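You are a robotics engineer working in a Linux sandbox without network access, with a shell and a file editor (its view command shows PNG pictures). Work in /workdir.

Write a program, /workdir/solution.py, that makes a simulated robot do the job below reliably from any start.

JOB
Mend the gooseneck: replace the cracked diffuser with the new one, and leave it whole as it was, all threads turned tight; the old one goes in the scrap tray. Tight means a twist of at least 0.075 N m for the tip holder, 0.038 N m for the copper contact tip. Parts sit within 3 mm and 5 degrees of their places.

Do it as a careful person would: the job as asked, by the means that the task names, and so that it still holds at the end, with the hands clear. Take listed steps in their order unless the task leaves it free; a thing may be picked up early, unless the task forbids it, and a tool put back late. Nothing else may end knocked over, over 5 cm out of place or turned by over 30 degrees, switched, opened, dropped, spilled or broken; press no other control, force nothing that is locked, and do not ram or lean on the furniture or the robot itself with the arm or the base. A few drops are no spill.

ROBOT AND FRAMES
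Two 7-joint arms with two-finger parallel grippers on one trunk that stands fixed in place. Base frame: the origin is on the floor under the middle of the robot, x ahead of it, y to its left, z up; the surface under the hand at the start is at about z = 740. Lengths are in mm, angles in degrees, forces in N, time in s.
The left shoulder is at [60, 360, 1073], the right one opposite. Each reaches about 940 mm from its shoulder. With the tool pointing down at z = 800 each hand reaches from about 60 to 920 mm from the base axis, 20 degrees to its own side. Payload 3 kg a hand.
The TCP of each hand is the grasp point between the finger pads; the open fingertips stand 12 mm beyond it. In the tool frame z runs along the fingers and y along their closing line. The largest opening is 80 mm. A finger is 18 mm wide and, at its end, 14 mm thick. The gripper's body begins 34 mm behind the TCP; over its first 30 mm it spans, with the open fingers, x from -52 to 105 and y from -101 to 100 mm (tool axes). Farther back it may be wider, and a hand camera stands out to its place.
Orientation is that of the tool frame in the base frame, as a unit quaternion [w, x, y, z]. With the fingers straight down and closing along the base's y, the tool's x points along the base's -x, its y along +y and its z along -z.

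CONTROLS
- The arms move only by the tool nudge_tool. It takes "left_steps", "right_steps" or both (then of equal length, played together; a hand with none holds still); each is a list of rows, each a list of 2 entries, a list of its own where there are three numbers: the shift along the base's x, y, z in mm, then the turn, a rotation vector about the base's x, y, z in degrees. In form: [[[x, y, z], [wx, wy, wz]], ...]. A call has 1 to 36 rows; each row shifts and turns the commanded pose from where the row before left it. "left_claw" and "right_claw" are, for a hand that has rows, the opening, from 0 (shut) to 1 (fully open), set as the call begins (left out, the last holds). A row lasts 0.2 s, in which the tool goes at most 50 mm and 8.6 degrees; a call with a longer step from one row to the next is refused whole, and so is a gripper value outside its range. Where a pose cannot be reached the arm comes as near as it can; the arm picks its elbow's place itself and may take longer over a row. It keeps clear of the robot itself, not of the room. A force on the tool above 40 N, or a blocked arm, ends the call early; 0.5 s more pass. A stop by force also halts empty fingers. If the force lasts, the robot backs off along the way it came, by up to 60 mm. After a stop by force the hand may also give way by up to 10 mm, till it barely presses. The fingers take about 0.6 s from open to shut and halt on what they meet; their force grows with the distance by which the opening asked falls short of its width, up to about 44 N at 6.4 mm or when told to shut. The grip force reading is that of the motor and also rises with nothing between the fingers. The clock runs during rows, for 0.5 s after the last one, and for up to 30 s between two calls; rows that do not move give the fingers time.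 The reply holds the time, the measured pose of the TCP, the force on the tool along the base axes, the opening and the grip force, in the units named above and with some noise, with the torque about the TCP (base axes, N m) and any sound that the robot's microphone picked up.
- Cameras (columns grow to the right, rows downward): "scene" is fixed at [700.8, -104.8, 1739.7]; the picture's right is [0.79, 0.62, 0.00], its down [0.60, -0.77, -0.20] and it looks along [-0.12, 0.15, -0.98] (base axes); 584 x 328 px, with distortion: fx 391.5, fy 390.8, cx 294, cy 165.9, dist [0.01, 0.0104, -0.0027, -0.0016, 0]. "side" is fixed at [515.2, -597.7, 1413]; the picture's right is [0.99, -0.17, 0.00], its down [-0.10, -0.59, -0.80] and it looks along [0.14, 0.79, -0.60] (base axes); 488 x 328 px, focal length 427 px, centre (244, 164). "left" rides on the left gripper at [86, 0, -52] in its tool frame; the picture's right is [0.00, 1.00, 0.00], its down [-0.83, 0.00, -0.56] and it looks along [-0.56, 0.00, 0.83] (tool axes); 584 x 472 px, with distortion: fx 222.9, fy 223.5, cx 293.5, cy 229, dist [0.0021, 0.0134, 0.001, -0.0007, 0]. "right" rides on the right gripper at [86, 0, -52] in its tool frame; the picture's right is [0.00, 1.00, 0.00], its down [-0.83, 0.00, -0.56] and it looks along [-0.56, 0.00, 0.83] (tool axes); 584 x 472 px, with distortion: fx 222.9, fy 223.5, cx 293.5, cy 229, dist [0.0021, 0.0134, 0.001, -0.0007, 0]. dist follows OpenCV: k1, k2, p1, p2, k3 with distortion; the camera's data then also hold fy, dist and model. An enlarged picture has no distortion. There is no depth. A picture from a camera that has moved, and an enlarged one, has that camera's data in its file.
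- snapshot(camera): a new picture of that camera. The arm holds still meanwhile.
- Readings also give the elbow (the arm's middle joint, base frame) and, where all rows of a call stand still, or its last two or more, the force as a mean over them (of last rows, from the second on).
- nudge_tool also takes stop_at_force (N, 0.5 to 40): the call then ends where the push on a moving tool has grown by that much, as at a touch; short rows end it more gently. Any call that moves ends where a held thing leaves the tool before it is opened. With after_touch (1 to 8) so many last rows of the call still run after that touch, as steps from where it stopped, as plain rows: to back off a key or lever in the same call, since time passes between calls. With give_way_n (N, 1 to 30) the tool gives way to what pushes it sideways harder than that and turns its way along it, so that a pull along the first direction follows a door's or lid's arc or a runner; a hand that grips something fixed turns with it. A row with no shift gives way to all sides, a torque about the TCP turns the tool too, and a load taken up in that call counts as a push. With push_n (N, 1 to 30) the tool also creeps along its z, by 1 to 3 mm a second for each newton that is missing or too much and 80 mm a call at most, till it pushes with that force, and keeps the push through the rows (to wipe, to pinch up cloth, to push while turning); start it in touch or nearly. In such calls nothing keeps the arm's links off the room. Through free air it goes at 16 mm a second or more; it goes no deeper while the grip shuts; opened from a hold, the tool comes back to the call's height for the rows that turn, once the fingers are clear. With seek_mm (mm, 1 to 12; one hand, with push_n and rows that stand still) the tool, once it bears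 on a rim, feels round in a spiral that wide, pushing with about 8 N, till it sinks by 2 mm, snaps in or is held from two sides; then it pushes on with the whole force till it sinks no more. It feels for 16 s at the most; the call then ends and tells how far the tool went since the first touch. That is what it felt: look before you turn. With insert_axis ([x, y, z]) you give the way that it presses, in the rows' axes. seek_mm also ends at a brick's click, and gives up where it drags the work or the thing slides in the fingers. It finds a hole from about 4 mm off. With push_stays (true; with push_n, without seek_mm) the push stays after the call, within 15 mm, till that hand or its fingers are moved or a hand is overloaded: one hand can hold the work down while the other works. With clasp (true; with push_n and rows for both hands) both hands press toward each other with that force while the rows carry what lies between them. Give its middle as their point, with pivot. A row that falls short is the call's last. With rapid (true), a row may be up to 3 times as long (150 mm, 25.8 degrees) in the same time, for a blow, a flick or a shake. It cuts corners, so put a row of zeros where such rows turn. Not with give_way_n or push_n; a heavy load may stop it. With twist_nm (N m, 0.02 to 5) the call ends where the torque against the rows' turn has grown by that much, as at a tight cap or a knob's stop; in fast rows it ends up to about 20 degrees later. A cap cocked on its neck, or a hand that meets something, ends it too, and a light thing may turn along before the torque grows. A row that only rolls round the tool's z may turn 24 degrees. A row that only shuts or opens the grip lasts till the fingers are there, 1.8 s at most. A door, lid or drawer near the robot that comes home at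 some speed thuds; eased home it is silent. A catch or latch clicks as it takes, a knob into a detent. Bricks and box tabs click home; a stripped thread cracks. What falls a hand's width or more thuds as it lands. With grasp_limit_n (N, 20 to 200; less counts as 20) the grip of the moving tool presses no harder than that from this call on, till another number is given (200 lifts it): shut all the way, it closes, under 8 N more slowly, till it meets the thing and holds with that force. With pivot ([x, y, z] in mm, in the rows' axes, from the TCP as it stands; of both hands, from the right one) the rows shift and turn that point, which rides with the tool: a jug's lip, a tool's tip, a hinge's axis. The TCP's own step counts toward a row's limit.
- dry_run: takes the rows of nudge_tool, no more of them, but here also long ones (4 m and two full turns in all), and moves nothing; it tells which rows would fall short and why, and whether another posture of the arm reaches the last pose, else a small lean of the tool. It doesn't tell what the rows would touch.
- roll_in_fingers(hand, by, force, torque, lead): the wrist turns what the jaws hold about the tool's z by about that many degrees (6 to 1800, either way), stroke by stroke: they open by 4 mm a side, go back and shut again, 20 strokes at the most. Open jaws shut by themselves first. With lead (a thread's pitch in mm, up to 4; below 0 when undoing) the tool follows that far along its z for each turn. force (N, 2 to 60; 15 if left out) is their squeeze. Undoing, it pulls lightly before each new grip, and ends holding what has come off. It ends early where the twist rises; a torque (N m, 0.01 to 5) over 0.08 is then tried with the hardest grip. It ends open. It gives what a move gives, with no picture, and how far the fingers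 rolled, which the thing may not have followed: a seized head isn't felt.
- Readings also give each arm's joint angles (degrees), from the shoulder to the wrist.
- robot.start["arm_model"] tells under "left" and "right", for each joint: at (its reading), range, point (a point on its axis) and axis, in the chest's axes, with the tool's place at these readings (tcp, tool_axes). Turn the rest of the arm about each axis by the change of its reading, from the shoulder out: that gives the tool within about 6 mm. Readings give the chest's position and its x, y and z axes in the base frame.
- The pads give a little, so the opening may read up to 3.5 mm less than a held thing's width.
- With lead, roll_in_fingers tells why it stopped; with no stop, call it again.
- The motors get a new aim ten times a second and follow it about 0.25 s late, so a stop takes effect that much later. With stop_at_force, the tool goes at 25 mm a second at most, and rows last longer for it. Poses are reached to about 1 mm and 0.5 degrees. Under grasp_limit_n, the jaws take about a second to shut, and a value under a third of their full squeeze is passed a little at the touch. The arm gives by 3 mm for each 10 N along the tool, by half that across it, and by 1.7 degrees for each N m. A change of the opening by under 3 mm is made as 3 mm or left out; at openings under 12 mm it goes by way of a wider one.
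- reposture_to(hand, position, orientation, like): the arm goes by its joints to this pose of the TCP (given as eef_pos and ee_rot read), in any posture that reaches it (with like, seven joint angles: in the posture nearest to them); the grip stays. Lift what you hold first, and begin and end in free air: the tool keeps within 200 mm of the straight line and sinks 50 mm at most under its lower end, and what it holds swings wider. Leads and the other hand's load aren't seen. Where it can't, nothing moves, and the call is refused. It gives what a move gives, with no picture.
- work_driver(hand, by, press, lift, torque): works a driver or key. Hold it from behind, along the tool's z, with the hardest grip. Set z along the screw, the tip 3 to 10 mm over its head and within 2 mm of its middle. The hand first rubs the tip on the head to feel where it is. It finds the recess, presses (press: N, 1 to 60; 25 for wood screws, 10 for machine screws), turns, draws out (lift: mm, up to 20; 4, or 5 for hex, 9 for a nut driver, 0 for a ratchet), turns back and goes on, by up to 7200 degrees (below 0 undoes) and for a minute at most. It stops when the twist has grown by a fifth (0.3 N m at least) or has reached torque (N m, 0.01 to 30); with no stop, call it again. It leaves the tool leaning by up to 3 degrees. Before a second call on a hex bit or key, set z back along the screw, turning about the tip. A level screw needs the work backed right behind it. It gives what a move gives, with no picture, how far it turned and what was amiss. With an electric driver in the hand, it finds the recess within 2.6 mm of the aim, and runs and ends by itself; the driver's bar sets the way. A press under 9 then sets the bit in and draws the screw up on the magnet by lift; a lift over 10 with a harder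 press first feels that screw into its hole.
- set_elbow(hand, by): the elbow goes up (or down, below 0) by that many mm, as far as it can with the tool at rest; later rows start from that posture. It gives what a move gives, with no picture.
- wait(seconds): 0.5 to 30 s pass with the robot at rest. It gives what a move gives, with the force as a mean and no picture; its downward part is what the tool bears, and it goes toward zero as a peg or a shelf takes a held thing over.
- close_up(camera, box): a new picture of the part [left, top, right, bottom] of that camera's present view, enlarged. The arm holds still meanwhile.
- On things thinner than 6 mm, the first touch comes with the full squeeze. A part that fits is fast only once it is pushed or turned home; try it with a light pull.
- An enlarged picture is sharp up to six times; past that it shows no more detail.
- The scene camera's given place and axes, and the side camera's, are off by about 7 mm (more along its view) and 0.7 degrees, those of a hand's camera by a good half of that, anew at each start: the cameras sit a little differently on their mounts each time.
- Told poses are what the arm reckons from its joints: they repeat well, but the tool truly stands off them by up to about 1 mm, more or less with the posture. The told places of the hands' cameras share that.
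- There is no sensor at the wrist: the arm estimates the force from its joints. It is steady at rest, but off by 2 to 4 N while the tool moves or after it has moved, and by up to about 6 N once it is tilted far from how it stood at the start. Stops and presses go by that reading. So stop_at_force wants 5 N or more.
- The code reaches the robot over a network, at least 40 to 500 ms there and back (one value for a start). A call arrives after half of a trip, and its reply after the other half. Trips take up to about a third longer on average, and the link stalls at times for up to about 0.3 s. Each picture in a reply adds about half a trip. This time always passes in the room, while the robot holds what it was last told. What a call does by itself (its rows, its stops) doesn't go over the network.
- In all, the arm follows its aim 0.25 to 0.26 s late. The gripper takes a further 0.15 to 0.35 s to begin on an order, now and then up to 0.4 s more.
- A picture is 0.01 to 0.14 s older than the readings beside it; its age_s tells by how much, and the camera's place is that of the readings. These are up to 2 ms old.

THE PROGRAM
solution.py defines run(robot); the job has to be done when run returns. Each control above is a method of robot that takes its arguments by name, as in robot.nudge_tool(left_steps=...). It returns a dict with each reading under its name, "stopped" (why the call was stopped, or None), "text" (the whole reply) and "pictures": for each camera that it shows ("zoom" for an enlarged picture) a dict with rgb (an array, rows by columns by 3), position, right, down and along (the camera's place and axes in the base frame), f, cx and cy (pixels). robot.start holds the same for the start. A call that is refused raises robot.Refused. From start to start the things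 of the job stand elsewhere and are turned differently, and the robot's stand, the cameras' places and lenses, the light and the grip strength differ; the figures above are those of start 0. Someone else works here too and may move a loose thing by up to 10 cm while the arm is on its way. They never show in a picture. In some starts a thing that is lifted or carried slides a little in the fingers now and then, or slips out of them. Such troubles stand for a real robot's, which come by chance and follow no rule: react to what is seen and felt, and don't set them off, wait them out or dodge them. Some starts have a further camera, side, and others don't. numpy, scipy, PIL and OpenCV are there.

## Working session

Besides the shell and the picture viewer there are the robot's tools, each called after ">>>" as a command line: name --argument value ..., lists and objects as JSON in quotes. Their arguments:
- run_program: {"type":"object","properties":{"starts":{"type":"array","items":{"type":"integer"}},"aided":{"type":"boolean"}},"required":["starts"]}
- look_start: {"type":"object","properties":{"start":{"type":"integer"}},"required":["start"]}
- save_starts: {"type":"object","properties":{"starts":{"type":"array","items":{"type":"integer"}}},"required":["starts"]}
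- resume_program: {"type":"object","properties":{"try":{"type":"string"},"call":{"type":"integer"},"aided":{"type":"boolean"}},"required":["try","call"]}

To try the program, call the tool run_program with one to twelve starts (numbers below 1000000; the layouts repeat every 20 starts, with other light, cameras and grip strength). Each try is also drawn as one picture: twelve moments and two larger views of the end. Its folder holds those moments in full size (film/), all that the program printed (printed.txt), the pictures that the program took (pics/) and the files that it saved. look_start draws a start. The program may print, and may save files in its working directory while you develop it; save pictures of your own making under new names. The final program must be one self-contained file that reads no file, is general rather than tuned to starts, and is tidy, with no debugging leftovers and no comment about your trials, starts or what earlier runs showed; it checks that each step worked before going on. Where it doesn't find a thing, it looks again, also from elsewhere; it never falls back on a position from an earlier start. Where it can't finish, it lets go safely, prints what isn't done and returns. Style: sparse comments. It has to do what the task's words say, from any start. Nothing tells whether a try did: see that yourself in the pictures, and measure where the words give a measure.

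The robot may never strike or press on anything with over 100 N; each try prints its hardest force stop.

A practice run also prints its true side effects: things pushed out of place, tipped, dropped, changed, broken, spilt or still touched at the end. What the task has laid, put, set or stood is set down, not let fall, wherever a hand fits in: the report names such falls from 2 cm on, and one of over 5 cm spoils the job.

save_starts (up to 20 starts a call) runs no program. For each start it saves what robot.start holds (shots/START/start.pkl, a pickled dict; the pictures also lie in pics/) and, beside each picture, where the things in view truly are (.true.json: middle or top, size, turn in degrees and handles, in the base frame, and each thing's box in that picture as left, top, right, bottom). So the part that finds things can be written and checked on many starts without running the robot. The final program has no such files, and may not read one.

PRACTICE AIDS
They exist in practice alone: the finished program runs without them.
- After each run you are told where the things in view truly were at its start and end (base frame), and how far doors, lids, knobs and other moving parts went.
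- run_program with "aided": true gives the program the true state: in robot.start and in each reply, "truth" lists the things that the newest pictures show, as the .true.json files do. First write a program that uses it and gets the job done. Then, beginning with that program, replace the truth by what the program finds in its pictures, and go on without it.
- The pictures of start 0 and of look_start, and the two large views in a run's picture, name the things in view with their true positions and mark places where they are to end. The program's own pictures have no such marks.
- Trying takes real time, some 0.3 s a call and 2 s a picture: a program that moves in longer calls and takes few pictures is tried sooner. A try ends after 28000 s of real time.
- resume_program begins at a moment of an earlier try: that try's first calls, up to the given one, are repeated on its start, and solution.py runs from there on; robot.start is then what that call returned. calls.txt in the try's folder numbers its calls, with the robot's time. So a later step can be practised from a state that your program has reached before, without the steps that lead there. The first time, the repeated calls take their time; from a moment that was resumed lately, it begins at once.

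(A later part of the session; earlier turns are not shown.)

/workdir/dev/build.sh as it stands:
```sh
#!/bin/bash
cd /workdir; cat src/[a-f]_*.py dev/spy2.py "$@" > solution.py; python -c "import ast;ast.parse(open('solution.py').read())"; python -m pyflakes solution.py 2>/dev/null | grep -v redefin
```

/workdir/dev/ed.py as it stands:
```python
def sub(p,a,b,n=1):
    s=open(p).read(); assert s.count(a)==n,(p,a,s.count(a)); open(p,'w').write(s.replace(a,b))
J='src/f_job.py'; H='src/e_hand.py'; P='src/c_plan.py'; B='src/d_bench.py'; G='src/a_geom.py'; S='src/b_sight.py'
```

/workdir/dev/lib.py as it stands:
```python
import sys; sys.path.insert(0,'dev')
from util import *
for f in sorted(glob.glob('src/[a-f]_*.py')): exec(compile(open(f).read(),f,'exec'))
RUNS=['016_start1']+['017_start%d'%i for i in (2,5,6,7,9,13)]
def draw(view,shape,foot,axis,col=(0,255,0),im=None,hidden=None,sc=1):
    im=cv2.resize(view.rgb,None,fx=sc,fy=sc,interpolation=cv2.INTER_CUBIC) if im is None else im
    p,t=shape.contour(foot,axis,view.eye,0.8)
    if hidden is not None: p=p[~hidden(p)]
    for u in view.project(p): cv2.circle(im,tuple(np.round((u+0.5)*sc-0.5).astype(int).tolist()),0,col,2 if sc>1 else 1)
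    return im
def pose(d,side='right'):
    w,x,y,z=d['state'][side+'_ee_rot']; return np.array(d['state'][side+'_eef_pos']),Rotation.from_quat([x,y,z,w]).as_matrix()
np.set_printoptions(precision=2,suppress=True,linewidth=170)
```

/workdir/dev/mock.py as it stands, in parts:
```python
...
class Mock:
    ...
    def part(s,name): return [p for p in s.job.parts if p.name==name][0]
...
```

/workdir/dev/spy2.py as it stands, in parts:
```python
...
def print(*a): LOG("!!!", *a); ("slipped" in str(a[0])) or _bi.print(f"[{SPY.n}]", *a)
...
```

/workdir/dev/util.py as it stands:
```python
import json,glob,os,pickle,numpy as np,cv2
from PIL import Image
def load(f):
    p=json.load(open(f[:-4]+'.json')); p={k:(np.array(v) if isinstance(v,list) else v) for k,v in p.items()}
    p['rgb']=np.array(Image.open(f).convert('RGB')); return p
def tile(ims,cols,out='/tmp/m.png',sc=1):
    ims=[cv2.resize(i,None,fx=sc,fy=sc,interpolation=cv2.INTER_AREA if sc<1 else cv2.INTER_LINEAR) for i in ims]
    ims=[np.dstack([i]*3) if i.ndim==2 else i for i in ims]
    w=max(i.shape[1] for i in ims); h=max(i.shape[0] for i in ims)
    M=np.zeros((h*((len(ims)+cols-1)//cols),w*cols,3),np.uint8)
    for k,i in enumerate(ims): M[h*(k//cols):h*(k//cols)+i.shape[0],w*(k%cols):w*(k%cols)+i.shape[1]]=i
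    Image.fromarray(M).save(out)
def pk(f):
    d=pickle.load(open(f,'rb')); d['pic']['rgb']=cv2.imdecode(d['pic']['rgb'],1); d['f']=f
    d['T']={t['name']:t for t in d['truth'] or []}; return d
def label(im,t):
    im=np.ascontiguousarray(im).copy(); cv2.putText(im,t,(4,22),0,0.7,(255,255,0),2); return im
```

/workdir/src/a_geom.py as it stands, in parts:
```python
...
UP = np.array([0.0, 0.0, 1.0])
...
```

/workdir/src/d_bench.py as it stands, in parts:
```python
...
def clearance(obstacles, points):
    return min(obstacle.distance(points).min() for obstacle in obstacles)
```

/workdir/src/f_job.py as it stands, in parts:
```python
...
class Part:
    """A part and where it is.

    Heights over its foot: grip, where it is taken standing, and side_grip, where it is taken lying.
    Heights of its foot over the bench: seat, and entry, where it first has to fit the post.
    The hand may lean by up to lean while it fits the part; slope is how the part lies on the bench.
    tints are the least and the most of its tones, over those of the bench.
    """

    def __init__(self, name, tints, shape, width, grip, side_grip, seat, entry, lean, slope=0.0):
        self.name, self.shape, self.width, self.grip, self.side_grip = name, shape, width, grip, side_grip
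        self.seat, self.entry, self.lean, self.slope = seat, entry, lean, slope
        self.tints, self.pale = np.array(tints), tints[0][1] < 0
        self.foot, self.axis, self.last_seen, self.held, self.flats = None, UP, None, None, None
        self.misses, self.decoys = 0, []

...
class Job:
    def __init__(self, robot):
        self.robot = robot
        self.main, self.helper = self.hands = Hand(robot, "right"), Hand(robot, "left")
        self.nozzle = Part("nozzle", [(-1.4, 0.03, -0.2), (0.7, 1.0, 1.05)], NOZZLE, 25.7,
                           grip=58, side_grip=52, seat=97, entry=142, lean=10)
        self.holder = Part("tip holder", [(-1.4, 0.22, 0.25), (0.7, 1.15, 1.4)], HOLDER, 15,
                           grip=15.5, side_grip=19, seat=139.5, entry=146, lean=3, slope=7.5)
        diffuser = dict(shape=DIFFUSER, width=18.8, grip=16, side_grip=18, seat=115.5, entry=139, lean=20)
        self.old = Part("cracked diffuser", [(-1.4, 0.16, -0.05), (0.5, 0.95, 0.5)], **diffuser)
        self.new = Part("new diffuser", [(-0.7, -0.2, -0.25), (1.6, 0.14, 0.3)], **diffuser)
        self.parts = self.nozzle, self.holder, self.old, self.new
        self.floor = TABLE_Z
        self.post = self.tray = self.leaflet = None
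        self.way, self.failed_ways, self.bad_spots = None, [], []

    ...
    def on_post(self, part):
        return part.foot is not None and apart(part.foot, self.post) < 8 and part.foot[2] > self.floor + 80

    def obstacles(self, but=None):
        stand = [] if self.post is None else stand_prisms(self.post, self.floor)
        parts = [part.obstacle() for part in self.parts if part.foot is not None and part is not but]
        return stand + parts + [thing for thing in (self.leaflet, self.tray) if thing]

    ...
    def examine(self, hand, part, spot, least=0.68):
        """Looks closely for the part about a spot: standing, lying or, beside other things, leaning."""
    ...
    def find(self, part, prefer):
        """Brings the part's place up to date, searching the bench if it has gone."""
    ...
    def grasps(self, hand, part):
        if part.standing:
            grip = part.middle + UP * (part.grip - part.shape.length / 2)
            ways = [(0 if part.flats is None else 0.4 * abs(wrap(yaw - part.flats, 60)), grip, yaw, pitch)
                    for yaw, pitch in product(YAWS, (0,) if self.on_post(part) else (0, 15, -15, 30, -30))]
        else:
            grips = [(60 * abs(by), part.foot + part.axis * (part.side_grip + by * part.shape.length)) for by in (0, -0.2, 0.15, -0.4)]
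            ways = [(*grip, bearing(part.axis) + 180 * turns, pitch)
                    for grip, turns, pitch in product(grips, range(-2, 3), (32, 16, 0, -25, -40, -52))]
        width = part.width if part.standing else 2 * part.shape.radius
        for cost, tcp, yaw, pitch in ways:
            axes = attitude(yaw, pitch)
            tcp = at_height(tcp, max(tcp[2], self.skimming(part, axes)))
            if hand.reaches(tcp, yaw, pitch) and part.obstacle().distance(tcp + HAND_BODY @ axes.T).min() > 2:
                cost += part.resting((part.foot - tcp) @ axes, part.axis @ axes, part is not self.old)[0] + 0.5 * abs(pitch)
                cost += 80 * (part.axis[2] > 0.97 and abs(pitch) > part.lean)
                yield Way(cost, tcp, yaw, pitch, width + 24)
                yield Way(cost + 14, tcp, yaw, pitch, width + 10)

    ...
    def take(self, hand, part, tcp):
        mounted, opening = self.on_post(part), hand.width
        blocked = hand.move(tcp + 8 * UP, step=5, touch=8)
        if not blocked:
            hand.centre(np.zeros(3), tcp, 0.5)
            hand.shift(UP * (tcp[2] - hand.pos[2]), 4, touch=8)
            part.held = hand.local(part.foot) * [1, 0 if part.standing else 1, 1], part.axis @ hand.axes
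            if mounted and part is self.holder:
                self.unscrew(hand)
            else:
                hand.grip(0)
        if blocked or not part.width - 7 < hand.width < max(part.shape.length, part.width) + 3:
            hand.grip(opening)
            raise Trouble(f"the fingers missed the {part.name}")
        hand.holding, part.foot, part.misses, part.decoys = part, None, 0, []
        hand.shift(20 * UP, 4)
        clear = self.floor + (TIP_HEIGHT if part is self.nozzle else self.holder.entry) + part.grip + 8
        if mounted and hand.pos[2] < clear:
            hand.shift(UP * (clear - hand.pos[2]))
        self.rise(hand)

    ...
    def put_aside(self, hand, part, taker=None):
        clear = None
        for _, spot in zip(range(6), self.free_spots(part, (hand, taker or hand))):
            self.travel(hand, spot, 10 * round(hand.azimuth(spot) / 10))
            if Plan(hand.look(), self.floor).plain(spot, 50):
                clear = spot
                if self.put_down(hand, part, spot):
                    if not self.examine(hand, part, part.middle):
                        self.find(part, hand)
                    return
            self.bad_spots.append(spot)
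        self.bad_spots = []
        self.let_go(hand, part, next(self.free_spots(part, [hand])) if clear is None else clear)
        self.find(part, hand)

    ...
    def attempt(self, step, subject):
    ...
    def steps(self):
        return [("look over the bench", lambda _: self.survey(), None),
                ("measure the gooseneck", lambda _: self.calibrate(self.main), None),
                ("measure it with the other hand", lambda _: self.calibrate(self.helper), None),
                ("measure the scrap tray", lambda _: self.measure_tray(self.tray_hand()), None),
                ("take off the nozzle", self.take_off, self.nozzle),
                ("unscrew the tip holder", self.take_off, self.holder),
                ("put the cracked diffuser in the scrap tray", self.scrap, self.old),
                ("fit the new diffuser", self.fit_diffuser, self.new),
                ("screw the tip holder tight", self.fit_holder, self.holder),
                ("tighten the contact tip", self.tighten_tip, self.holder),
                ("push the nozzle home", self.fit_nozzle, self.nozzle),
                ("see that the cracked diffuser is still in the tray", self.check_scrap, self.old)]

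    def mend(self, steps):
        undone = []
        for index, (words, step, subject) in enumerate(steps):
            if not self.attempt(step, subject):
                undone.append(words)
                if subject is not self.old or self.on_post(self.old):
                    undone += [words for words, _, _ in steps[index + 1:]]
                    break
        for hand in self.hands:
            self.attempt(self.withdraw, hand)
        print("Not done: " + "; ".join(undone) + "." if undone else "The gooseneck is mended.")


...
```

```bash
cd /workdir; python - <<'E'
import sys; sys.path.insert(0,'dev')
from ed import *
sub(J,'and side_grip, where it is taken lying.','and side_grips, where lying, the best first.')
sub(J,'grip, side_grip, seat, entry, lean, slope=0.0):','grip, side_grips, seat, entry, lean, slope=0.0):')
sub(J,'self.grip, self.side_grip = name, shape, width, grip, side_grip','self.grip, self.side_grips = name, shape, width, grip, side_grips')
sub(J,'side_grip=52,','side_grips=(52, 64, 35, 18),')
sub(J,'side_grip=19,','side_grips=(19, 12),')
sub(J,'side_grip=18,','side_grips=(18, 21, 13, 9),')
sub(J,'''[(60 * abs(by), part.foot + part.axis * (part.side_grip + by * part.shape.length)) for by in (0, -0.2, 0.15, -0.4)]''',
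 '''[(8 * rank, part.foot + part.axis * height) for rank, height in enumerate(part.side_grips)]''')
sub(J,'''        hand.holding, part.foot, part.misses, part.decoys = part, None, 0, []
''','''        hand.holding, part.foot, part.misses, part.decoys, self.failed_ways = part, None, 0, [], []
''')
sub(J,'''                    if not self.examine(hand, part, part.middle):
                        self.find(part, hand)
                    return
''','''                    if not self.examine(hand, part, part.middle):
                        self.find(part, hand)
                    self.bad_spots += [spot] * (not part.standing)
                    return
''')
sub(J,'''        width = part.width if part.standing else 2 * part.shape.radius
''','''        width, obstacles = part.width if part.standing else 2 * part.shape.radius, self.obstacles(part)
''')
sub(J,'''                cost += 80 * (part.axis[2] > 0.97 and abs(pitch) > part.lean)
''','''                cost += 80 * (part.axis[2] > 0.97 and abs(pitch) > part.lean)
                cost += 30 * (clearance(obstacles, np.linspace(part.middle, tcp + 35 * UP + axes @ hand.lens, 20)) < 2)
''')
sub(J,'''        for index, (words, step, subject) in enumerate(steps):
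            if not self.attempt(step, subject):
                undone.append(words)
                if subject is not self.old or self.on_post(self.old):
                    undone += [words for words, _, _ in steps[index + 1:]]
                    break
''','''        for index, (words, step, subject) in enumerate(steps):
            # The scrap tray can wait: it is seen to once more at the end.
            if not self.attempt(step, subject) and (step != self.scrap or self.on_post(self.old)):
                undone = [words for words, _, _ in steps[index:]]
                break
''')
sub(J,'("see that the cracked diffuser is still in the tray"','("see that the cracked diffuser lies in the tray"')
E
cat dev/spy2.py | tail -3; OMP_NUM_THREADS=1 timeout 280 python dev/mock.py 0 8 0.25 & OMP_NUM_THREADS=1 timeout 280 python dev/mock.py 24 32 0.25; wait
```

```text
    except Exception as e: LOG(_tb.format_exc()); print('CRASH', repr(e)[:100])
def run(robot):
    job = make_job(robot); guarded(job, job.steps())Traceback (most recent call last):
  File "/workdir/dev/mock.py", line 114, in <module>
    job.mend(job.steps())
    ~~~~~~~~^^^^^^^^^^^^^
  File "src/f_job.py", line 763, in mend
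    if not self.attempt(step, subject) and (step != self.scrap or self.on_post(self.old)):
           ~~~~~~~~~~~~^^^^^^^^^^^^^^^
  File "src/f_job.py", line 736, in attempt
    step(subject)
    ~~~~^^^^^^^^^
  File "src/f_job.py", line 608, in take_off
    self.put_aside(self.main, part)
    ~~~~~~~~~~~~~~^^^^^^^^^^^^^^^^^
  File "src/f_job.py", line 584, in put_aside
    if self.put_down(hand, part, spot):
       ~~~~~~~~~~~~~^^^^^^^^^^^^^^^^^^
  File "src/f_job.py", line 539, in put_down
    self.inspect(hand, part)
    ~~~~~~~~~~~~^^^^^^^^^^^^
  File "src/f_job.py", line 372, in inspect
    seen, seen_axis, share = locate(view, shape, [guess for guess in guesses if between_pads(*guess)] or guesses,
                             ~~~~~~^^^^^^^^^^^^^^^^^^^^^^^^^^^^^^^^^^^^^^^^^^^^^^^^^^^^^^^^^^^^^^^^^^^^^^^^^^^^^^
                                    (1 + play, 3), freedoms, behind_pads, False, 8, possible)
                                    ^^^^^^^^^^^^^^^^^^^^^^^^^^^^^^^^^^^^^^^^^^^^^^^^^^^^^^^^^
  File "/workdir/dev/mock.py", line 90, in locate
    if M.part(name).shape is shape and min(np.linalg.norm(mid-f-a*shape.length/2) for f,a in guesses)<reach+6:
                                                                                                      ~~~~~^~
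TypeError: can only concatenate tuple (not "int") to tuple
Traceback (most recent call last):
  File "/workdir/dev/mock.py", line 114, in <module>
    job.mend(job.steps())
    ~~~~~~~~^^^^^^^^^^^^^
  File "src/f_job.py", line 763, in mend
    if not self.attempt(step, subject) and (step != self.scrap or self.on_post(self.old)):
           ~~~~~~~~~~~~^^^^^^^^^^^^^^^
  File "src/f_job.py", line 736, in attempt
    step(subject)
    ~~~~^^^^^^^^^
  File "src/f_job.py", line 608, in take_off
    self.put_aside(self.main, part)
    ~~~~~~~~~~~~~~^^^^^^^^^^^^^^^^^
  File "src/f_job.py", line 584, in put_aside
    if self.put_down(hand, part, spot):
       ~~~~~~~~~~~~~^^^^^^^^^^^^^^^^^^
  File "src/f_job.py", line 539, in put_down
    self.inspect(hand, part)
    ~~~~~~~~~~~~^^^^^^^^^^^^
  File "src/f_job.py", line 372, in inspect
    seen, seen_axis, share = locate(view, shape, [guess for guess in guesses if between_pads(*guess)] or guesses,
                             ~~~~~~^^^^^^^^^^^^^^^^^^^^^^^^^^^^^^^^^^^^^^^^^^^^^^^^^^^^^^^^^^^^^^^^^^^^^^^^^^^^^^
  File "/workdir/dev/mock.py", line 90, in locate
    if M.part(name).shape is shape and min(np.linalg.norm(mid-f-a*shape.length/2) for f,a in guesses)<reach+6:
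                                                                                                      ~~~~~^~
TypeError: can only concatenate tuple (not "int") to tuple
```

```bash
cd /workdir; sed -i 's/<reach+6:/<np.max(reach)+6:/' dev/mock.py; OMP_NUM_THREADS=1 timeout 280 python dev/mock.py 0 8 0.25 & OMP_NUM_THREADS=1 timeout 280 python dev/mock.py 24 32 0.25; wait; dev/build.sh
```

```text
0 OK 187 drops 0 sweeps 0 [] 
1 OK 311 drops 4 sweeps 0 [] 
2 OK 302 drops 4 sweeps 0 [] 
3 OK 361 drops 4 sweeps 1 [] 
4 OK 292 drops 4 sweeps 0 [] 
5 OK 305 drops 4 sweeps 1 [] 
6 OK 272 drops 4 sweeps 0 [] 
7 OK 328 drops 4 sweeps 1 [] 
```

```bash
cd /workdir; (V=1 OMP_NUM_THREADS=1 timeout 200 python dev/mock.py 24 25 0.25 > /tmp/m24.txt 2>&1 &); sleep 100; head -40 /tmp/m24.txt
```

```text
38 r nozzle [ 0.  0. 97.] [0. 0. 1.] -> (31, array([  0.,  -0., 156.]), 0, 0, array([0., 0., 0.])) 0.1s
56 r tip holder [  0.   0. 140.] [0. 0. 1.] -> (1, array([  0.,  -0., 156.]), 20, 0, array([0., 0., 0.])) 0.1s
68 r tip holder held [0. 0. 1.] -> (9, array([-100., -200.,   16.]), 10, np.float64(0.0), array([0., 0., 0.])) 0.1s
77 l cracked diffuser [  0.   0. 116.] [0. 0. 1.] -> (31, array([  0.,  -0., 132.]), 0, 0, array([0., 0., 0.])) 0.1s
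90 l cracked diffuser held [0. 0. 1.] -> (18, array([ 20., 270.,  21.]), 0, np.float64(0.0), array([0., 0., 0.])) 0.1s
100 l cracked diffuser [ 39. 325.  14.] [ 0.56 -0.83  0.  ] -> None 0.1s
100 r cracked diffuser [ 39. 325.  14.] [ 0.56 -0.83  0.  ] -> None 0.0s
101 l cracked diffuser [ 39. 325.  14.] [ 0.56 -0.83  0.  ] -> (79, array([ 81., 401.,  30.]), -60, -52, array([-12., -29.,   0.])) 8.4s
109 l cracked diffuser [ 39. 325.  14.] [ 0.56 -0.83  0.  ] -> None 0.1s
109 r cracked diffuser [ 39. 325.  14.] [ 0.56 -0.83  0.  ] -> None 0.0s
110 l cracked diffuser [ 39. 325.  14.] [ 0.56 -0.83  0.  ] -> (79, array([ 81., 401.,  30.]), -60, -52, array([-12., -29.,   0.])) 8.4s
118 l cracked diffuser [ 39. 325.  14.] [ 0.56 -0.83  0.  ] -> None 0.1s
118 r cracked diffuser [ 39. 325.  14.] [ 0.56 -0.83  0.  ] -> None 0.0s
119 l cracked diffuser [ 39. 325.  14.] [ 0.56 -0.83  0.  ] -> (79, array([ 81., 401.,  30.]), -60, -52, array([-12., -29.,   0.])) 8.4s
127 l cracked diffuser [ 39. 325.  14.] [ 0.56 -0.83  0.  ] -> None 0.1s
127 r cracked diffuser [ 39. 325.  14.] [ 0.56 -0.83  0.  ] -> None 0.0s
128 l cracked diffuser [ 39. 325.  14.] [ 0.56 -0.83  0.  ] -> (79, array([ 81., 401.,  30.]), -60, -52, array([-12., -29.,   0.])) 8.0s
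136 l cracked diffuser [ 39. 325.  14.] [ 0.56 -0.83  0.  ] -> None 0.1s
136 r cracked diffuser [ 39. 325.  14.] [ 0.56 -0.83  0.  ] -> None 0.0s
137 l cracked diffuser [ 39. 325.  14.] [ 0.56 -0.83  0.  ] -> (79, array([ 81., 401.,  30.]), -60, -52, array([-12., -29.,   0.])) 8.1s
151 l cracked diffuser [ 39. 325.  14.] [ 0.56 -0.83  0.  ] -> None 0.1s
151 r cracked diffuser [ 39. 325.  14.] [ 0.56 -0.83  0.  ] -> None 0.0s
152 l cracked diffuser [ 39. 325.  14.] [ 0.56 -0.83  0.  ] -> (79, array([ 81., 401.,  30.]), -60, -52, array([-12., -29.,   0.])) 8.0s
160 l cracked diffuser [ 39. 325.  14.] [ 0.56 -0.83  0.  ] -> None 0.1s
160 r cracked diffuser [ 39. 325.  14.] [ 0.56 -0.83  0.  ] -> None 0.0s
161 l cracked diffuser [ 39. 325.  14.] [ 0.56 -0.83  0.  ] -> (79, array([ 81., 401.,  30.]), -60, -52, array([-12., -29.,   0.])) 8.1s
169 l cracked diffuser [ 39. 325.  14.] [ 0.56 -0.83  0.  ] -> None 0.1s
169 r cracked diffuser [ 39. 325.  14.] [ 0.56 -0.83  0.  ] -> None 0.0s
170 l cracked diffuser [ 39. 325.  14.] [ 0.56 -0.83  0.  ] -> (79, array([ 81., 401.,  30.]), -60, -52, array([-12., -29.,   0.])) 8.1s
178 l cracked diffuser [ 39. 325.  14.] [ 0.56 -0.83  0.  ] -> None 0.1s
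178 r cracked diffuser [ 39. 325.  14.] [ 0.56 -0.83  0.  ] -> None 0.0s
179 l cracked diffuser [ 39. 325.  14.] [ 0.56 -0.83  0.  ] -> (79, array([ 81., 401.,  30.]), -60, -52, array([-12., -29.,   0.])) 8.4s
193 l cracked diffuser [ 39. 325.  14.] [ 0.56 -0.83  0.  ] -> None 0.1s
193 r cracked diffuser [ 39. 325.  14.] [ 0.56 -0.83  0.  ] -> None 0.0s
194 l cracked diffuser [ 39. 325.  14.] [ 0.56 -0.83  0.  ] -> (79, array([ 81., 401.,  30.]), -60, -52, array([-12., -29.,   0.])) 8.2s
202 l cracked diffuser [ 39. 325.  14.] [ 0.56 -0.83  0.  ] -> None 0.1s
202 r cracked diffuser [ 39. 325.  14.] [ 0.56 -0.83  0.  ] -> None 0.0s
203 l cracked diffuser [ 39. 325.  14.] [ 0.56 -0.83  0.  ] -> (79, array([ 81., 401.,  30.]), -60, -52, array([-12., -29.,   0.])) 7.9s
211 l cracked diffuser [ 39. 325.  14.] [ 0.56 -0.83  0.  ] -> None 0.1s
211 r cracked diffuser [ 39. 325.  14.] [ 0.56 -0.83  0.  ] -> None 0.0s
```

>>> run_program --starts '[60,61,62,63,64,65,66,67,68,69,70,71]' --aided true

```text
start 60: the program ran to its end; ended at 597 s after 219 calls; force stops 0; side effects: none; picture: runs/031_start60/film.png
truly, at the start (base frame, mm): new diffuser middle [707.0, -142.0, 752.0], turned 175.0 degrees; copper contact tip middle [660.0, -60.0, 906.0], turned -90.0 degrees; copper gas nozzle middle [660.0, -60.0, 879.0], turned -90.0 degrees; scrap tray inside top [680.0, 210.0, 744.0], turned -90.0 degrees; scrap tray middle [680.0, 210.0, 755.0], turned -90.0 degrees
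truly, at the end (base frame, mm): new diffuser middle [660.0, -60.0, 867.0], turned 94.0 degrees; copper gas nozzle middle [661.0, -60.0, 879.0], turned -90.0 degrees; cracked diffuser middle [679.0, 209.0, 756.0], turned -90.0 degrees; scrap tray inside top [680.0, 210.0, 744.0], turned -90.0 degrees
[219] The gooseneck is mended.

start 61: the program ran to its end; ended at 748 s after 275 calls; force stops 0; side effects: none; picture: runs/031_start61/film.png
truly, at the start (base frame, mm): new diffuser middle [685.0, -264.0, 752.0], turned 176.0 degrees; copper contact tip middle [710.0, -160.0, 906.0], turned -90.0 degrees; copper gas nozzle middle [710.0, -160.0, 879.0], turned -90.0 degrees; scrap tray inside top [730.0, 110.0, 744.0], turned -90.0 degrees; scrap tray middle [730.0, 110.0, 755.0], turned -90.0 degrees
truly, at the end (base frame, mm): new diffuser middle [710.0, -159.0, 867.0], turned 147.0 degrees; copper gas nozzle middle [710.0, -160.0, 879.0], turned -90.0 degrees; cracked diffuser middle [730.0, 112.0, 753.0], turned -10.0 degrees; scrap tray inside top [730.0, 110.0, 744.0], turned -90.0 degrees
[275] The gooseneck is mended.

start 62: the program ran to its end; ended at 573 s after 224 calls; force stops 0; side effects: none; picture: runs/031_start62/film.png
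truly, at the start (base frame, mm): new diffuser middle [790.0, -61.0, 752.0], turned 135.0 degrees; copper contact tip middle [660.0, -60.0, 906.0], turned -90.0 degrees; copper gas nozzle middle [660.0, -60.0, 879.0], turned -90.0 degrees; scrap tray inside top [680.0, 210.0, 744.0], turned -90.0 degrees; scrap tray middle [680.0, 210.0, 755.0], turned -90.0 degrees
truly, at the end (base frame, mm): new diffuser middle [660.0, -60.0, 867.0], turned 24.0 degrees; copper contact tip middle [660.0, -60.0, 906.0], turned -88.0 degrees; copper gas nozzle middle [660.0, -60.0, 879.0], turned -90.0 degrees; cracked diffuser middle [680.0, 210.0, 756.0], turned -90.0 degrees; scrap tray inside top [680.0, 210.0, 744.0], turned -90.0 degrees
[224] The gooseneck is mended.

start 63: the program ran to its end; ended at 708 s after 340 calls; force stops 0; side effects: none; picture: runs/031_start63/film.png
truly, at the start (base frame, mm): new diffuser middle [696.0, -171.0, 752.0], turned -63.0 degrees; copper contact tip middle [710.0, -10.0, 906.0], turned -90.0 degrees; copper gas nozzle middle [710.0, -10.0, 879.0], turned -90.0 degrees; scrap tray inside top [730.0, 260.0, 744.0], turned -90.0 degrees
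truly, at the end (base frame, mm): new diffuser middle [710.0, -9.0, 867.0], turned 58.0 degrees; copper gas nozzle middle [710.0, -10.0, 879.0], turned 107.0 degrees; cracked diffuser middle [728.0, 259.0, 756.0], turned -90.0 degrees; scrap tray inside top [730.0, 260.0, 744.0], turned -90.0 degrees
[340] The gooseneck is mended.

start 64: the program ran to its end; ended at 684 s after 258 calls; force stops 0; side effects: none; picture: runs/031_start64/film.png
truly, at the start (base frame, mm): new diffuser middle [801.0, -158.0, 752.0], turned -151.0 degrees; copper gas nozzle middle [660.0, -60.0, 879.0], turned -90.0 degrees; scrap tray inside top [680.0, 210.0, 744.0], turned -90.0 degrees
truly, at the end (base frame, mm): new diffuser middle [660.0, -59.0, 867.0], turned -170.0 degrees; copper gas nozzle middle [660.0, -60.0, 879.0], turned -92.0 degrees; cracked diffuser middle [678.0, 209.0, 756.0], turned -90.0 degrees; scrap tray inside top [680.0, 210.0, 744.0], turned -90.0 degrees
[258] The gooseneck is mended.

start 65: the program ran to its end; ended at 533 s after 209 calls; force stops 0; side effects: none; picture: runs/031_start65/film.png
truly, at the start (base frame, mm): new diffuser middle [528.0, 10.0, 752.0], turned 157.0 degrees; copper contact tip middle [660.0, 40.0, 906.0], turned -90.0 degrees; copper gas nozzle middle [660.0, 40.0, 879.0], turned -90.0 degrees; scrap tray inside top [680.0, 310.0, 744.0], turned -90.0 degrees
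truly, at the end (base frame, mm): new diffuser middle [660.0, 40.0, 867.0], turned 114.0 degrees; copper gas nozzle middle [660.0, 40.0, 879.0], turned -90.0 degrees; cracked diffuser middle [678.0, 311.0, 756.0], turned -91.0 degrees; scrap tray inside top [680.0, 310.0, 744.0], turned -90.0 degrees
[209] The gooseneck is mended.

start 66: the program ran to its end; ended at 557 s after 221 calls; force stops 0; side effects: none; picture: runs/031_start66/film.png
truly, at the start (base frame, mm): new diffuser middle [804.0, -120.0, 752.0], turned -120.0 degrees; copper contact tip middle [660.0, -160.0, 906.0], turned -90.0 degrees; copper gas nozzle middle [660.0, -160.0, 879.0], turned -90.0 degrees; scrap tray inside top [680.0, 110.0, 744.0], turned -90.0 degrees; scrap tray middle [680.0, 110.0, 755.0], turned -90.0 degrees
truly, at the end (base frame, mm): new diffuser middle [660.0, -160.0, 867.0], turned -141.0 degrees; copper contact tip middle [660.0, -160.0, 906.0], turned -88.0 degrees; copper gas nozzle middle [660.0, -160.0, 879.0], turned -85.0 degrees; cracked diffuser middle [678.0, 111.0, 756.0], turned -102.0 degrees; scrap tray inside top [680.0, 110.0, 744.0], turned -90.0 degrees
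[221] The gooseneck is mended.

start 67: the program ran to its end; ended at 570 s after 230 calls; force stops 0; side effects: none; picture: runs/031_start67/film.png
truly, at the start (base frame, mm): new diffuser middle [710.0, -161.0, 752.0], turned 128.0 degrees; copper contact tip middle [660.0, -60.0, 906.0], turned -90.0 degrees; copper gas nozzle middle [660.0, -60.0, 879.0], turned -90.0 degrees; scrap tray inside top [680.0, 210.0, 744.0], turned -90.0 degrees; scrap tray middle [680.0, 210.0, 755.0], turned -90.0 degrees
truly, at the end (base frame, mm): new diffuser middle [660.0, -59.0, 867.0], turned 151.0 degrees; copper contact tip middle [660.0, -60.0, 906.0], turned -87.0 degrees; copper gas nozzle middle [660.0, -60.0, 879.0], turned -90.0 degrees; cracked diffuser middle [679.0, 210.0, 756.0], turned -90.0 degrees; scrap tray inside top [680.0, 210.0, 744.0], turned -90.0 degrees
[230] The gooseneck is mended.

start 68: the program ran to its end; ended at 566 s after 247 calls; force stops 0; side effects: none; picture: runs/031_start68/film.png
truly, at the start (base frame, mm): new diffuser middle [805.0, -206.0, 752.0], turned 79.0 degrees; copper contact tip middle [660.0, -60.0, 906.0], turned -90.0 degrees; copper gas nozzle middle [660.0, -60.0, 879.0], turned -90.0 degrees; scrap tray inside top [680.0, 210.0, 744.0], turned -90.0 degrees
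truly, at the end (base frame, mm): new diffuser middle [660.0, -60.0, 867.0], turned 68.0 degrees; copper gas nozzle middle [661.0, -60.0, 879.0], turned -90.0 degrees; cracked diffuser middle [679.0, 210.0, 756.0], turned -90.0 degrees; scrap tray inside top [680.0, 210.0, 744.0], turned -90.0 degrees
[158] the tip holder has shifted in the fingers
[247] The gooseneck is mended.

start 69: the program ran to its end; ended at 536 s after 243 calls; force stops 0; side effects: none; picture: runs/031_start69/film.png
truly, at the start (base frame, mm): new diffuser middle [531.0, -268.0, 752.0], turned 61.0 degrees; copper contact tip middle [660.0, -60.0, 906.0], turned -90.0 degrees; copper gas nozzle middle [660.0, -60.0, 879.0], turned -90.0 degrees; scrap tray inside top [680.0, 210.0, 744.0], turned -90.0 degrees; scrap tray middle [680.0, 210.0, 755.0], turned -90.0 degrees
truly, at the end (base frame, mm): new diffuser middle [660.0, -60.0, 867.0], turned 12.0 degrees; copper gas nozzle middle [660.0, -60.0, 879.0], turned -90.0 degrees; cracked diffuser middle [677.0, 210.0, 756.0], turned -91.0 degrees; scrap tray inside top [680.0, 210.0, 744.0], turned -90.0 degrees
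[243] The gooseneck is mended.

start 70: the program ran to its end; ended at 537 s after 203 calls; force stops 0; side effects: none; picture: runs/031_start70/film.png
truly, at the start (base frame, mm): new diffuser middle [637.0, -243.0, 752.0], turned 176.0 degrees; copper contact tip middle [660.0, -160.0, 906.0], turned -90.0 degrees; copper gas nozzle middle [660.0, -160.0, 879.0], turned -90.0 degrees; scrap tray inside top [680.0, 110.0, 744.0], turned -90.0 degrees; scrap tray middle [680.0, 110.0, 755.0], turned -90.0 degrees
truly, at the end (base frame, mm): new diffuser middle [660.0, -160.0, 867.0], turned 136.0 degrees; copper contact tip middle [660.0, -160.0, 906.0], turned -88.0 degrees; copper gas nozzle middle [660.0, -160.0, 879.0], turned -89.0 degrees; cracked diffuser middle [678.0, 111.0, 756.0], turned -91.0 degrees; scrap tray inside top [680.0, 110.0, 744.0], turned -90.0 degrees
[203] The gooseneck is mended.

start 71: the program ran to its end; ended at 585 s after 208 calls; force stops 0; side effects: none; picture: runs/031_start71/film.png
truly, at the start (base frame, mm): new diffuser middle [753.0, -219.0, 752.0], turned -122.0 degrees; copper contact tip middle [710.0, -10.0, 906.0], turned -90.0 degrees; copper gas nozzle middle [710.0, -10.0, 879.0], turned -90.0 degrees; scrap tray inside top [730.0, 260.0, 744.0], turned -90.0 degrees
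truly, at the end (base frame, mm): new diffuser middle [710.0, -10.0, 867.0], turned -131.0 degrees; copper contact tip middle [710.0, -10.0, 906.0], turned -88.0 degrees; copper gas nozzle middle [710.0, -10.0, 879.0], turned -91.0 degrees; cracked diffuser middle [728.0, 261.0, 756.0], turned -90.0 degrees; scrap tray inside top [730.0, 260.0, 744.0], turned -90.0 degrees
[208] The gooseneck is mended.
```

```bash
cd /workdir; dev/ev.sh 031; grep -h 'roll' runs/031_start62/log.txt | cut -c1-260
```

```text
== 031_start60
   219 The gooseneck is mended.
== 031_start61
   120 slip cracked diffuser real -> found 124 0.85 [-225  -20    9] tilt 90
   275 The gooseneck is mended.
== 031_start62
   224 The gooseneck is mended.
== 031_start63
   135 slip new diffuser real -> found 138 0.86 [-10 -94   9] tilt 90
   276 slip nozzle real -> found 278 0.94 [ -46 -156   13] tilt 90
   340 The gooseneck is mended.
== 031_start64
   193 slip nozzle real -> found 196 0.86 [ -87 -156   13] tilt 90
   258 The gooseneck is mended.
== 031_start65
   209 The gooseneck is mended.
== 031_start66
   221 The gooseneck is mended.
== 031_start67
   230 The gooseneck is mended.
== 031_start68
   156 the tip holder has shifted in the fingers
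   247 The gooseneck is mended.
== 031_start69
   243 The gooseneck is mended.
== 031_start70
   203 The gooseneck is mended.
== 031_start71
   208 The gooseneck is mended.
  74 t182 roll r by=-1800.0 lead=-1.0 force=25.0 [659.9, -60.7, 897.9] y-119.1 p0.6 F[2.0, -0.2, 0.1] w23.8 g0 fingers rolled: -950.0
  75 t227 roll r by=-1800.0 lead=-1.0 force=25.0 [659.7, -60.3, 904.4] y-119.2 p0.2 F[0.8, -1.8, -2.7] w13.9 g23 fingers rolled: -540.0 | stopped: it has come off its thread and is still held
  172 t447 roll r by=1800.0 lead=1.0 force=25.0 orque=0.16 [660.1, -59.8, 896.2] y-100.6 p-0.2 F[-1.1, -0.1, -0.3] w22.8 g0 fingers rolled: 1000.0
  173 t482 roll r by=1800.0 lead=1.0 force=25.0 orque=0.16 [660.0, -60.5, 896.1] y55.0 p0.7 F[0.1, -0.7, 0.3] w23.1 g0 fingers rolled: 261.0 | stopped: the twist at the wrist rose to the torque asked for
  185 t509 roll r by=720.0 lead=1.0 force=45.0 orque=0.07 [660.4, -60.1, 911.2] y-5.7 p-0.3 F[0.9, -0.5, 0.0] w16.8 g0 fingers rolled: 2.0 | stopped: the twist at the wrist rose to the torque asked for
```

>>> run_program --starts '[72,73,74,75,76,77,78,79,80,81,82,83]' --aided true

```text
start 72: the program ran to its end; ended at 585 s after 208 calls; force stops 0; side effects: none; picture: runs/032_start72/film.png
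truly, at the start (base frame, mm): new diffuser middle [746.0, -130.0, 752.0], turned -165.0 degrees; copper contact tip middle [660.0, -10.0, 906.0], turned -90.0 degrees; copper gas nozzle middle [660.0, -10.0, 879.0], turned -90.0 degrees; scrap tray inside top [680.0, 260.0, 744.0], turned -90.0 degrees; scrap tray middle [680.0, 260.0, 755.0], turned -90.0 degrees
truly, at the end (base frame, mm): new diffuser middle [660.0, -10.0, 867.0], turned -175.0 degrees; copper gas nozzle middle [660.0, -10.0, 879.0], turned -93.0 degrees; cracked diffuser middle [679.0, 259.0, 756.0], turned -90.0 degrees; scrap tray inside top [680.0, 260.0, 744.0], turned -90.0 degrees
[208] The gooseneck is mended.

start 73: the program ran to its end; ended at 547 s after 224 calls; force stops 0; side effects: none; picture: runs/032_start73/film.png
truly, at the start (base frame, mm): new diffuser middle [498.0, -202.0, 752.0], turned 122.0 degrees; copper contact tip middle [660.0, -60.0, 906.0], turned -90.0 degrees; copper gas nozzle middle [660.0, -60.0, 879.0], turned -90.0 degrees; scrap tray inside top [680.0, 210.0, 744.0], turned -90.0 degrees; scrap tray middle [680.0, 210.0, 755.0], turned -90.0 degrees
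truly, at the end (base frame, mm): new diffuser middle [660.0, -60.0, 867.0], turned 92.0 degrees; copper gas nozzle middle [660.0, -60.0, 879.0], turned -91.0 degrees; cracked diffuser middle [679.0, 209.0, 756.0], turned -90.0 degrees; scrap tray inside top [680.0, 210.0, 744.0], turned -90.0 degrees
[224] The gooseneck is mended.

start 74: the program ran to its end; ended at 553 s after 243 calls; force stops 0; side effects: none; picture: runs/032_start74/film.png
truly, at the start (base frame, mm): new diffuser middle [768.0, -255.0, 752.0], turned -155.0 degrees; copper contact tip middle [710.0, -110.0, 906.0], turned -90.0 degrees; copper gas nozzle middle [710.0, -110.0, 879.0], turned -90.0 degrees; scrap tray inside top [730.0, 160.0, 744.0], turned -90.0 degrees
truly, at the end (base frame, mm): new diffuser middle [710.0, -110.0, 867.0], turned -163.0 degrees; copper gas nozzle middle [711.0, -110.0, 879.0], turned -90.0 degrees; cracked diffuser middle [732.0, 159.0, 756.0], turned -29.0 degrees; scrap tray inside top [730.0, 160.0, 744.0], turned -90.0 degrees
[243] The gooseneck is mended.

start 75: the program ran to its end; ended at 623 s after 248 calls; force stops 0; side effects: none; picture: runs/032_start75/film.png
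truly, at the start (base frame, mm): new diffuser middle [714.0, -185.0, 752.0], turned -167.0 degrees; copper contact tip middle [710.0, -110.0, 906.0], turned -90.0 degrees; copper gas nozzle middle [710.0, -110.0, 879.0], turned -90.0 degrees; scrap tray inside top [730.0, 160.0, 744.0], turned -90.0 degrees; scrap tray middle [730.0, 160.0, 755.0], turned -90.0 degrees
truly, at the end (base frame, mm): new diffuser middle [710.0, -110.0, 867.0], turned -113.0 degrees; copper gas nozzle middle [711.0, -110.0, 879.0], turned -103.0 degrees; cracked diffuser middle [728.0, 159.0, 756.0], turned -81.0 degrees; scrap tray inside top [730.0, 160.0, 744.0], turned -90.0 degrees
[248] The gooseneck is mended.

start 76: the program ran to its end; ended at 524 s after 210 calls; force stops 0; side effects: none; picture: runs/032_start76/film.png
truly, at the start (base frame, mm): new diffuser middle [804.0, -94.0, 752.0], turned -153.0 degrees; copper contact tip middle [660.0, -60.0, 906.0], turned -90.0 degrees; copper gas nozzle middle [660.0, -60.0, 879.0], turned -90.0 degrees; scrap tray inside top [680.0, 210.0, 744.0], turned -90.0 degrees; scrap tray middle [680.0, 210.0, 755.0], turned -90.0 degrees
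truly, at the end (base frame, mm): new diffuser middle [660.0, -60.0, 867.0], turned -172.0 degrees; copper gas nozzle middle [661.0, -60.0, 879.0], turned -90.0 degrees; cracked diffuser middle [680.0, 211.0, 756.0], turned -90.0 degrees; scrap tray inside top [680.0, 210.0, 744.0], turned -90.0 degrees
[210] The gooseneck is mended.

start 77: the program ran to its end; ended at 532 s after 233 calls; force stops 0; side effects: none; picture: runs/032_start77/film.png
truly, at the start (base frame, mm): new diffuser middle [614.0, -52.0, 752.0], turned 121.0 degrees; copper contact tip middle [660.0, 40.0, 906.0], turned -90.0 degrees; copper gas nozzle middle [660.0, 40.0, 879.0], turned -90.0 degrees; scrap tray inside top [680.0, 310.0, 744.0], turned -90.0 degrees; scrap tray middle [680.0, 310.0, 755.0], turned -90.0 degrees
truly, at the end (base frame, mm): new diffuser middle [660.0, 40.0, 867.0], turned 90.0 degrees; copper gas nozzle middle [660.0, 40.0, 879.0], turned -107.0 degrees; cracked diffuser middle [680.0, 310.0, 756.0], turned -89.0 degrees; scrap tray inside top [680.0, 310.0, 744.0], turned -90.0 degrees
[233] The gooseneck is mended.

start 78: the program ran to its end; ended at 552 s after 213 calls; force stops 0; side effects: none; picture: runs/032_start78/film.png
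truly, at the start (base frame, mm): new diffuser middle [745.0, -296.0, 752.0], turned 92.0 degrees; copper contact tip middle [660.0, -60.0, 906.0], turned -90.0 degrees; copper gas nozzle middle [660.0, -60.0, 879.0], turned -90.0 degrees; scrap tray inside top [680.0, 210.0, 744.0], turned -90.0 degrees
truly, at the end (base frame, mm): new diffuser middle [660.0, -60.0, 867.0], turned 81.0 degrees; copper gas nozzle middle [660.0, -60.0, 879.0], turned -91.0 degrees; cracked diffuser middle [679.0, 210.0, 756.0], turned -90.0 degrees; scrap tray inside top [680.0, 210.0, 744.0], turned -90.0 degrees
[213] The gooseneck is mended.

start 79: the program ran to its end; ended at 545 s after 225 calls; force stops 0; side effects: none; picture: runs/032_start79/film.png
truly, at the start (base frame, mm): new diffuser middle [505.0, -207.0, 752.0], turned -76.0 degrees; copper contact tip middle [660.0, 40.0, 906.0], turned -90.0 degrees; copper gas nozzle middle [660.0, 40.0, 879.0], turned -90.0 degrees; scrap tray inside top [680.0, 310.0, 744.0], turned -90.0 degrees
truly, at the end (base frame, mm): new diffuser middle [660.0, 40.0, 867.0], turned -97.0 degrees; copper gas nozzle middle [660.0, 40.0, 879.0], turned -90.0 degrees; cracked diffuser middle [681.0, 310.0, 756.0], turned -90.0 degrees; scrap tray inside top [680.0, 310.0, 744.0], turned -90.0 degrees
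[225] The gooseneck is mended.

start 80: the program ran to its end; ended at 573 s after 223 calls; force stops 0; side effects: none; picture: runs/032_start80/film.png
truly, at the start (base frame, mm): new diffuser middle [707.0, -142.0, 752.0], turned 175.0 degrees; copper contact tip middle [660.0, -60.0, 906.0], turned -90.0 degrees; copper gas nozzle middle [660.0, -60.0, 879.0], turned -90.0 degrees; scrap tray inside top [680.0, 210.0, 744.0], turned -90.0 degrees; scrap tray middle [680.0, 210.0, 755.0], turned -90.0 degrees
truly, at the end (base frame, mm): new diffuser middle [660.0, -60.0, 867.0], turned 95.0 degrees; copper gas nozzle middle [660.0, -60.0, 879.0], turned -90.0 degrees; cracked diffuser middle [679.0, 210.0, 756.0], turned -90.0 degrees; scrap tray inside top [680.0, 210.0, 744.0], turned -90.0 degrees
[223] The gooseneck is mended.

start 81: the program ran to its end; ended at 585 s after 239 calls; force stops 0; side effects: none; picture: runs/032_start81/film.png
truly, at the start (base frame, mm): new diffuser middle [685.0, -264.0, 752.0], turned 176.0 degrees; copper contact tip middle [710.0, -160.0, 906.0], turned -90.0 degrees; copper gas nozzle middle [710.0, -160.0, 879.0], turned -90.0 degrees; scrap tray inside top [730.0, 110.0, 744.0], turned -90.0 degrees
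truly, at the end (base frame, mm): new diffuser middle [710.0, -160.0, 867.0], turned 147.0 degrees; copper contact tip middle [710.0, -160.0, 906.0], turned -89.0 degrees; copper gas nozzle middle [710.0, -160.0, 879.0], turned -90.0 degrees; cracked diffuser middle [730.0, 108.0, 756.0], turned -28.0 degrees; scrap tray inside top [730.0, 110.0, 744.0], turned -90.0 degrees
[239] The gooseneck is mended.

start 82: the program ran to its end; ended at 559 s after 218 calls; force stops 0; side effects: none; picture: runs/032_start82/film.png
truly, at the start (base frame, mm): new diffuser middle [790.0, -61.0, 752.0], turned 135.0 degrees; copper contact tip middle [660.0, -60.0, 906.0], turned -90.0 degrees; copper gas nozzle middle [660.0, -60.0, 879.0], turned -90.0 degrees; scrap tray inside top [680.0, 210.0, 744.0], turned -90.0 degrees
truly, at the end (base frame, mm): new diffuser middle [660.0, -60.0, 867.0], turned 23.0 degrees; copper contact tip middle [660.0, -60.0, 906.0], turned -88.0 degrees; copper gas nozzle middle [660.0, -60.0, 879.0], turned -90.0 degrees; cracked diffuser middle [677.0, 210.0, 756.0], turned -90.0 degrees; scrap tray inside top [680.0, 210.0, 744.0], turned -90.0 degrees
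[218] The gooseneck is mended.

start 83: the program ran to its end; ended at 601 s after 221 calls; force stops 0; side effects: none; picture: runs/032_start83/film.png
truly, at the start (base frame, mm): new diffuser middle [696.0, -172.0, 752.0], turned -63.0 degrees; copper contact tip middle [710.0, -10.0, 906.0], turned -90.0 degrees; copper gas nozzle middle [710.0, -10.0, 879.0], turned -90.0 degrees; scrap tray inside top [730.0, 260.0, 744.0], turned -90.0 degrees
truly, at the end (base frame, mm): new diffuser middle [710.0, -10.0, 867.0], turned -83.0 degrees; copper gas nozzle middle [711.0, -10.0, 879.0], turned -90.0 degrees; cracked diffuser middle [730.0, 260.0, 756.0], turned -90.0 degrees; scrap tray inside top [730.0, 260.0, 744.0], turned -90.0 degrees
[221] The gooseneck is mended.
```

```bash
cd /workdir; dev/ev.sh 032 | grep -v -e mended -e ==; grep -ho 'heard: .*' runs/03[12]*/log.txt | sort | uniq -c; cat > dev/moved.py <<'E'
import sys; sys.path.insert(0,'dev')
from util import *
for run in sorted(sum([glob.glob(f'runs/{p}') for p in sys.argv[1:]],[])):
    last={}
    for f in sorted(glob.glob(f'{run}/d/*.pk'),key=lambda f:int(os.path.basename(f).split('_')[0])):
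        d=pickle.load(open(f,'rb')); n=int(os.path.basename(f).split('_')[0])
        for t in d['truth'] or []:
            c=np.array(t.get('centre') or t.get('top') or [0,0,0],float); k=t['name']
            if k in last and c[2]<800 and last[k][1][2]<800 and np.linalg.norm(c-last[k][1])>12: print(run[5:],k,last[k][0],'->',n,last[k][1],c)
            last[k]=n,c
print(sorted(last))
E
python dev/moved.py '031*' '032*'
```

```text
   187 slip nozzle real -> found 190 0.88 [ -75 -273   42] tilt 0
     24 heard: pop
     23 heard: snap
      1 heard: snap | stopped in row 9 (right hand): TOUCH; 
      1 heard: thud | stopped in row 6 (left hand): the held thing left the tool; the commanded pose is now the measured one
      1 heard: thud | stopped in row 8 (right hand): the held thing left the tool; the commanded pose is now the measured one
031_start61 cracked diffuser 114 -> 125 [ 534. -110.  752.] [ 485. -179.  749.]
031_start63 new diffuser 110 -> 114 [ 696. -171.  752.] [ 717. -118.  752.]
031_start63 new diffuser 125 -> 139 [ 717. -118.  752.] [ 700. -104.  749.]
031_start63 copper gas nozzle 269 -> 279 [ 635. -334.  782.] [ 664. -166.  753.]
031_start64 copper gas nozzle 183 -> 197 [ 585. -260.  782.] [ 573. -216.  753.]
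['copper contact tip', 'copper gas nozzle', 'cracked diffuser', 'gooseneck leaflet', 'new diffuser', 'scrap tray', 'scrap tray inside', 'spare parts carton', 'tip holder']
```

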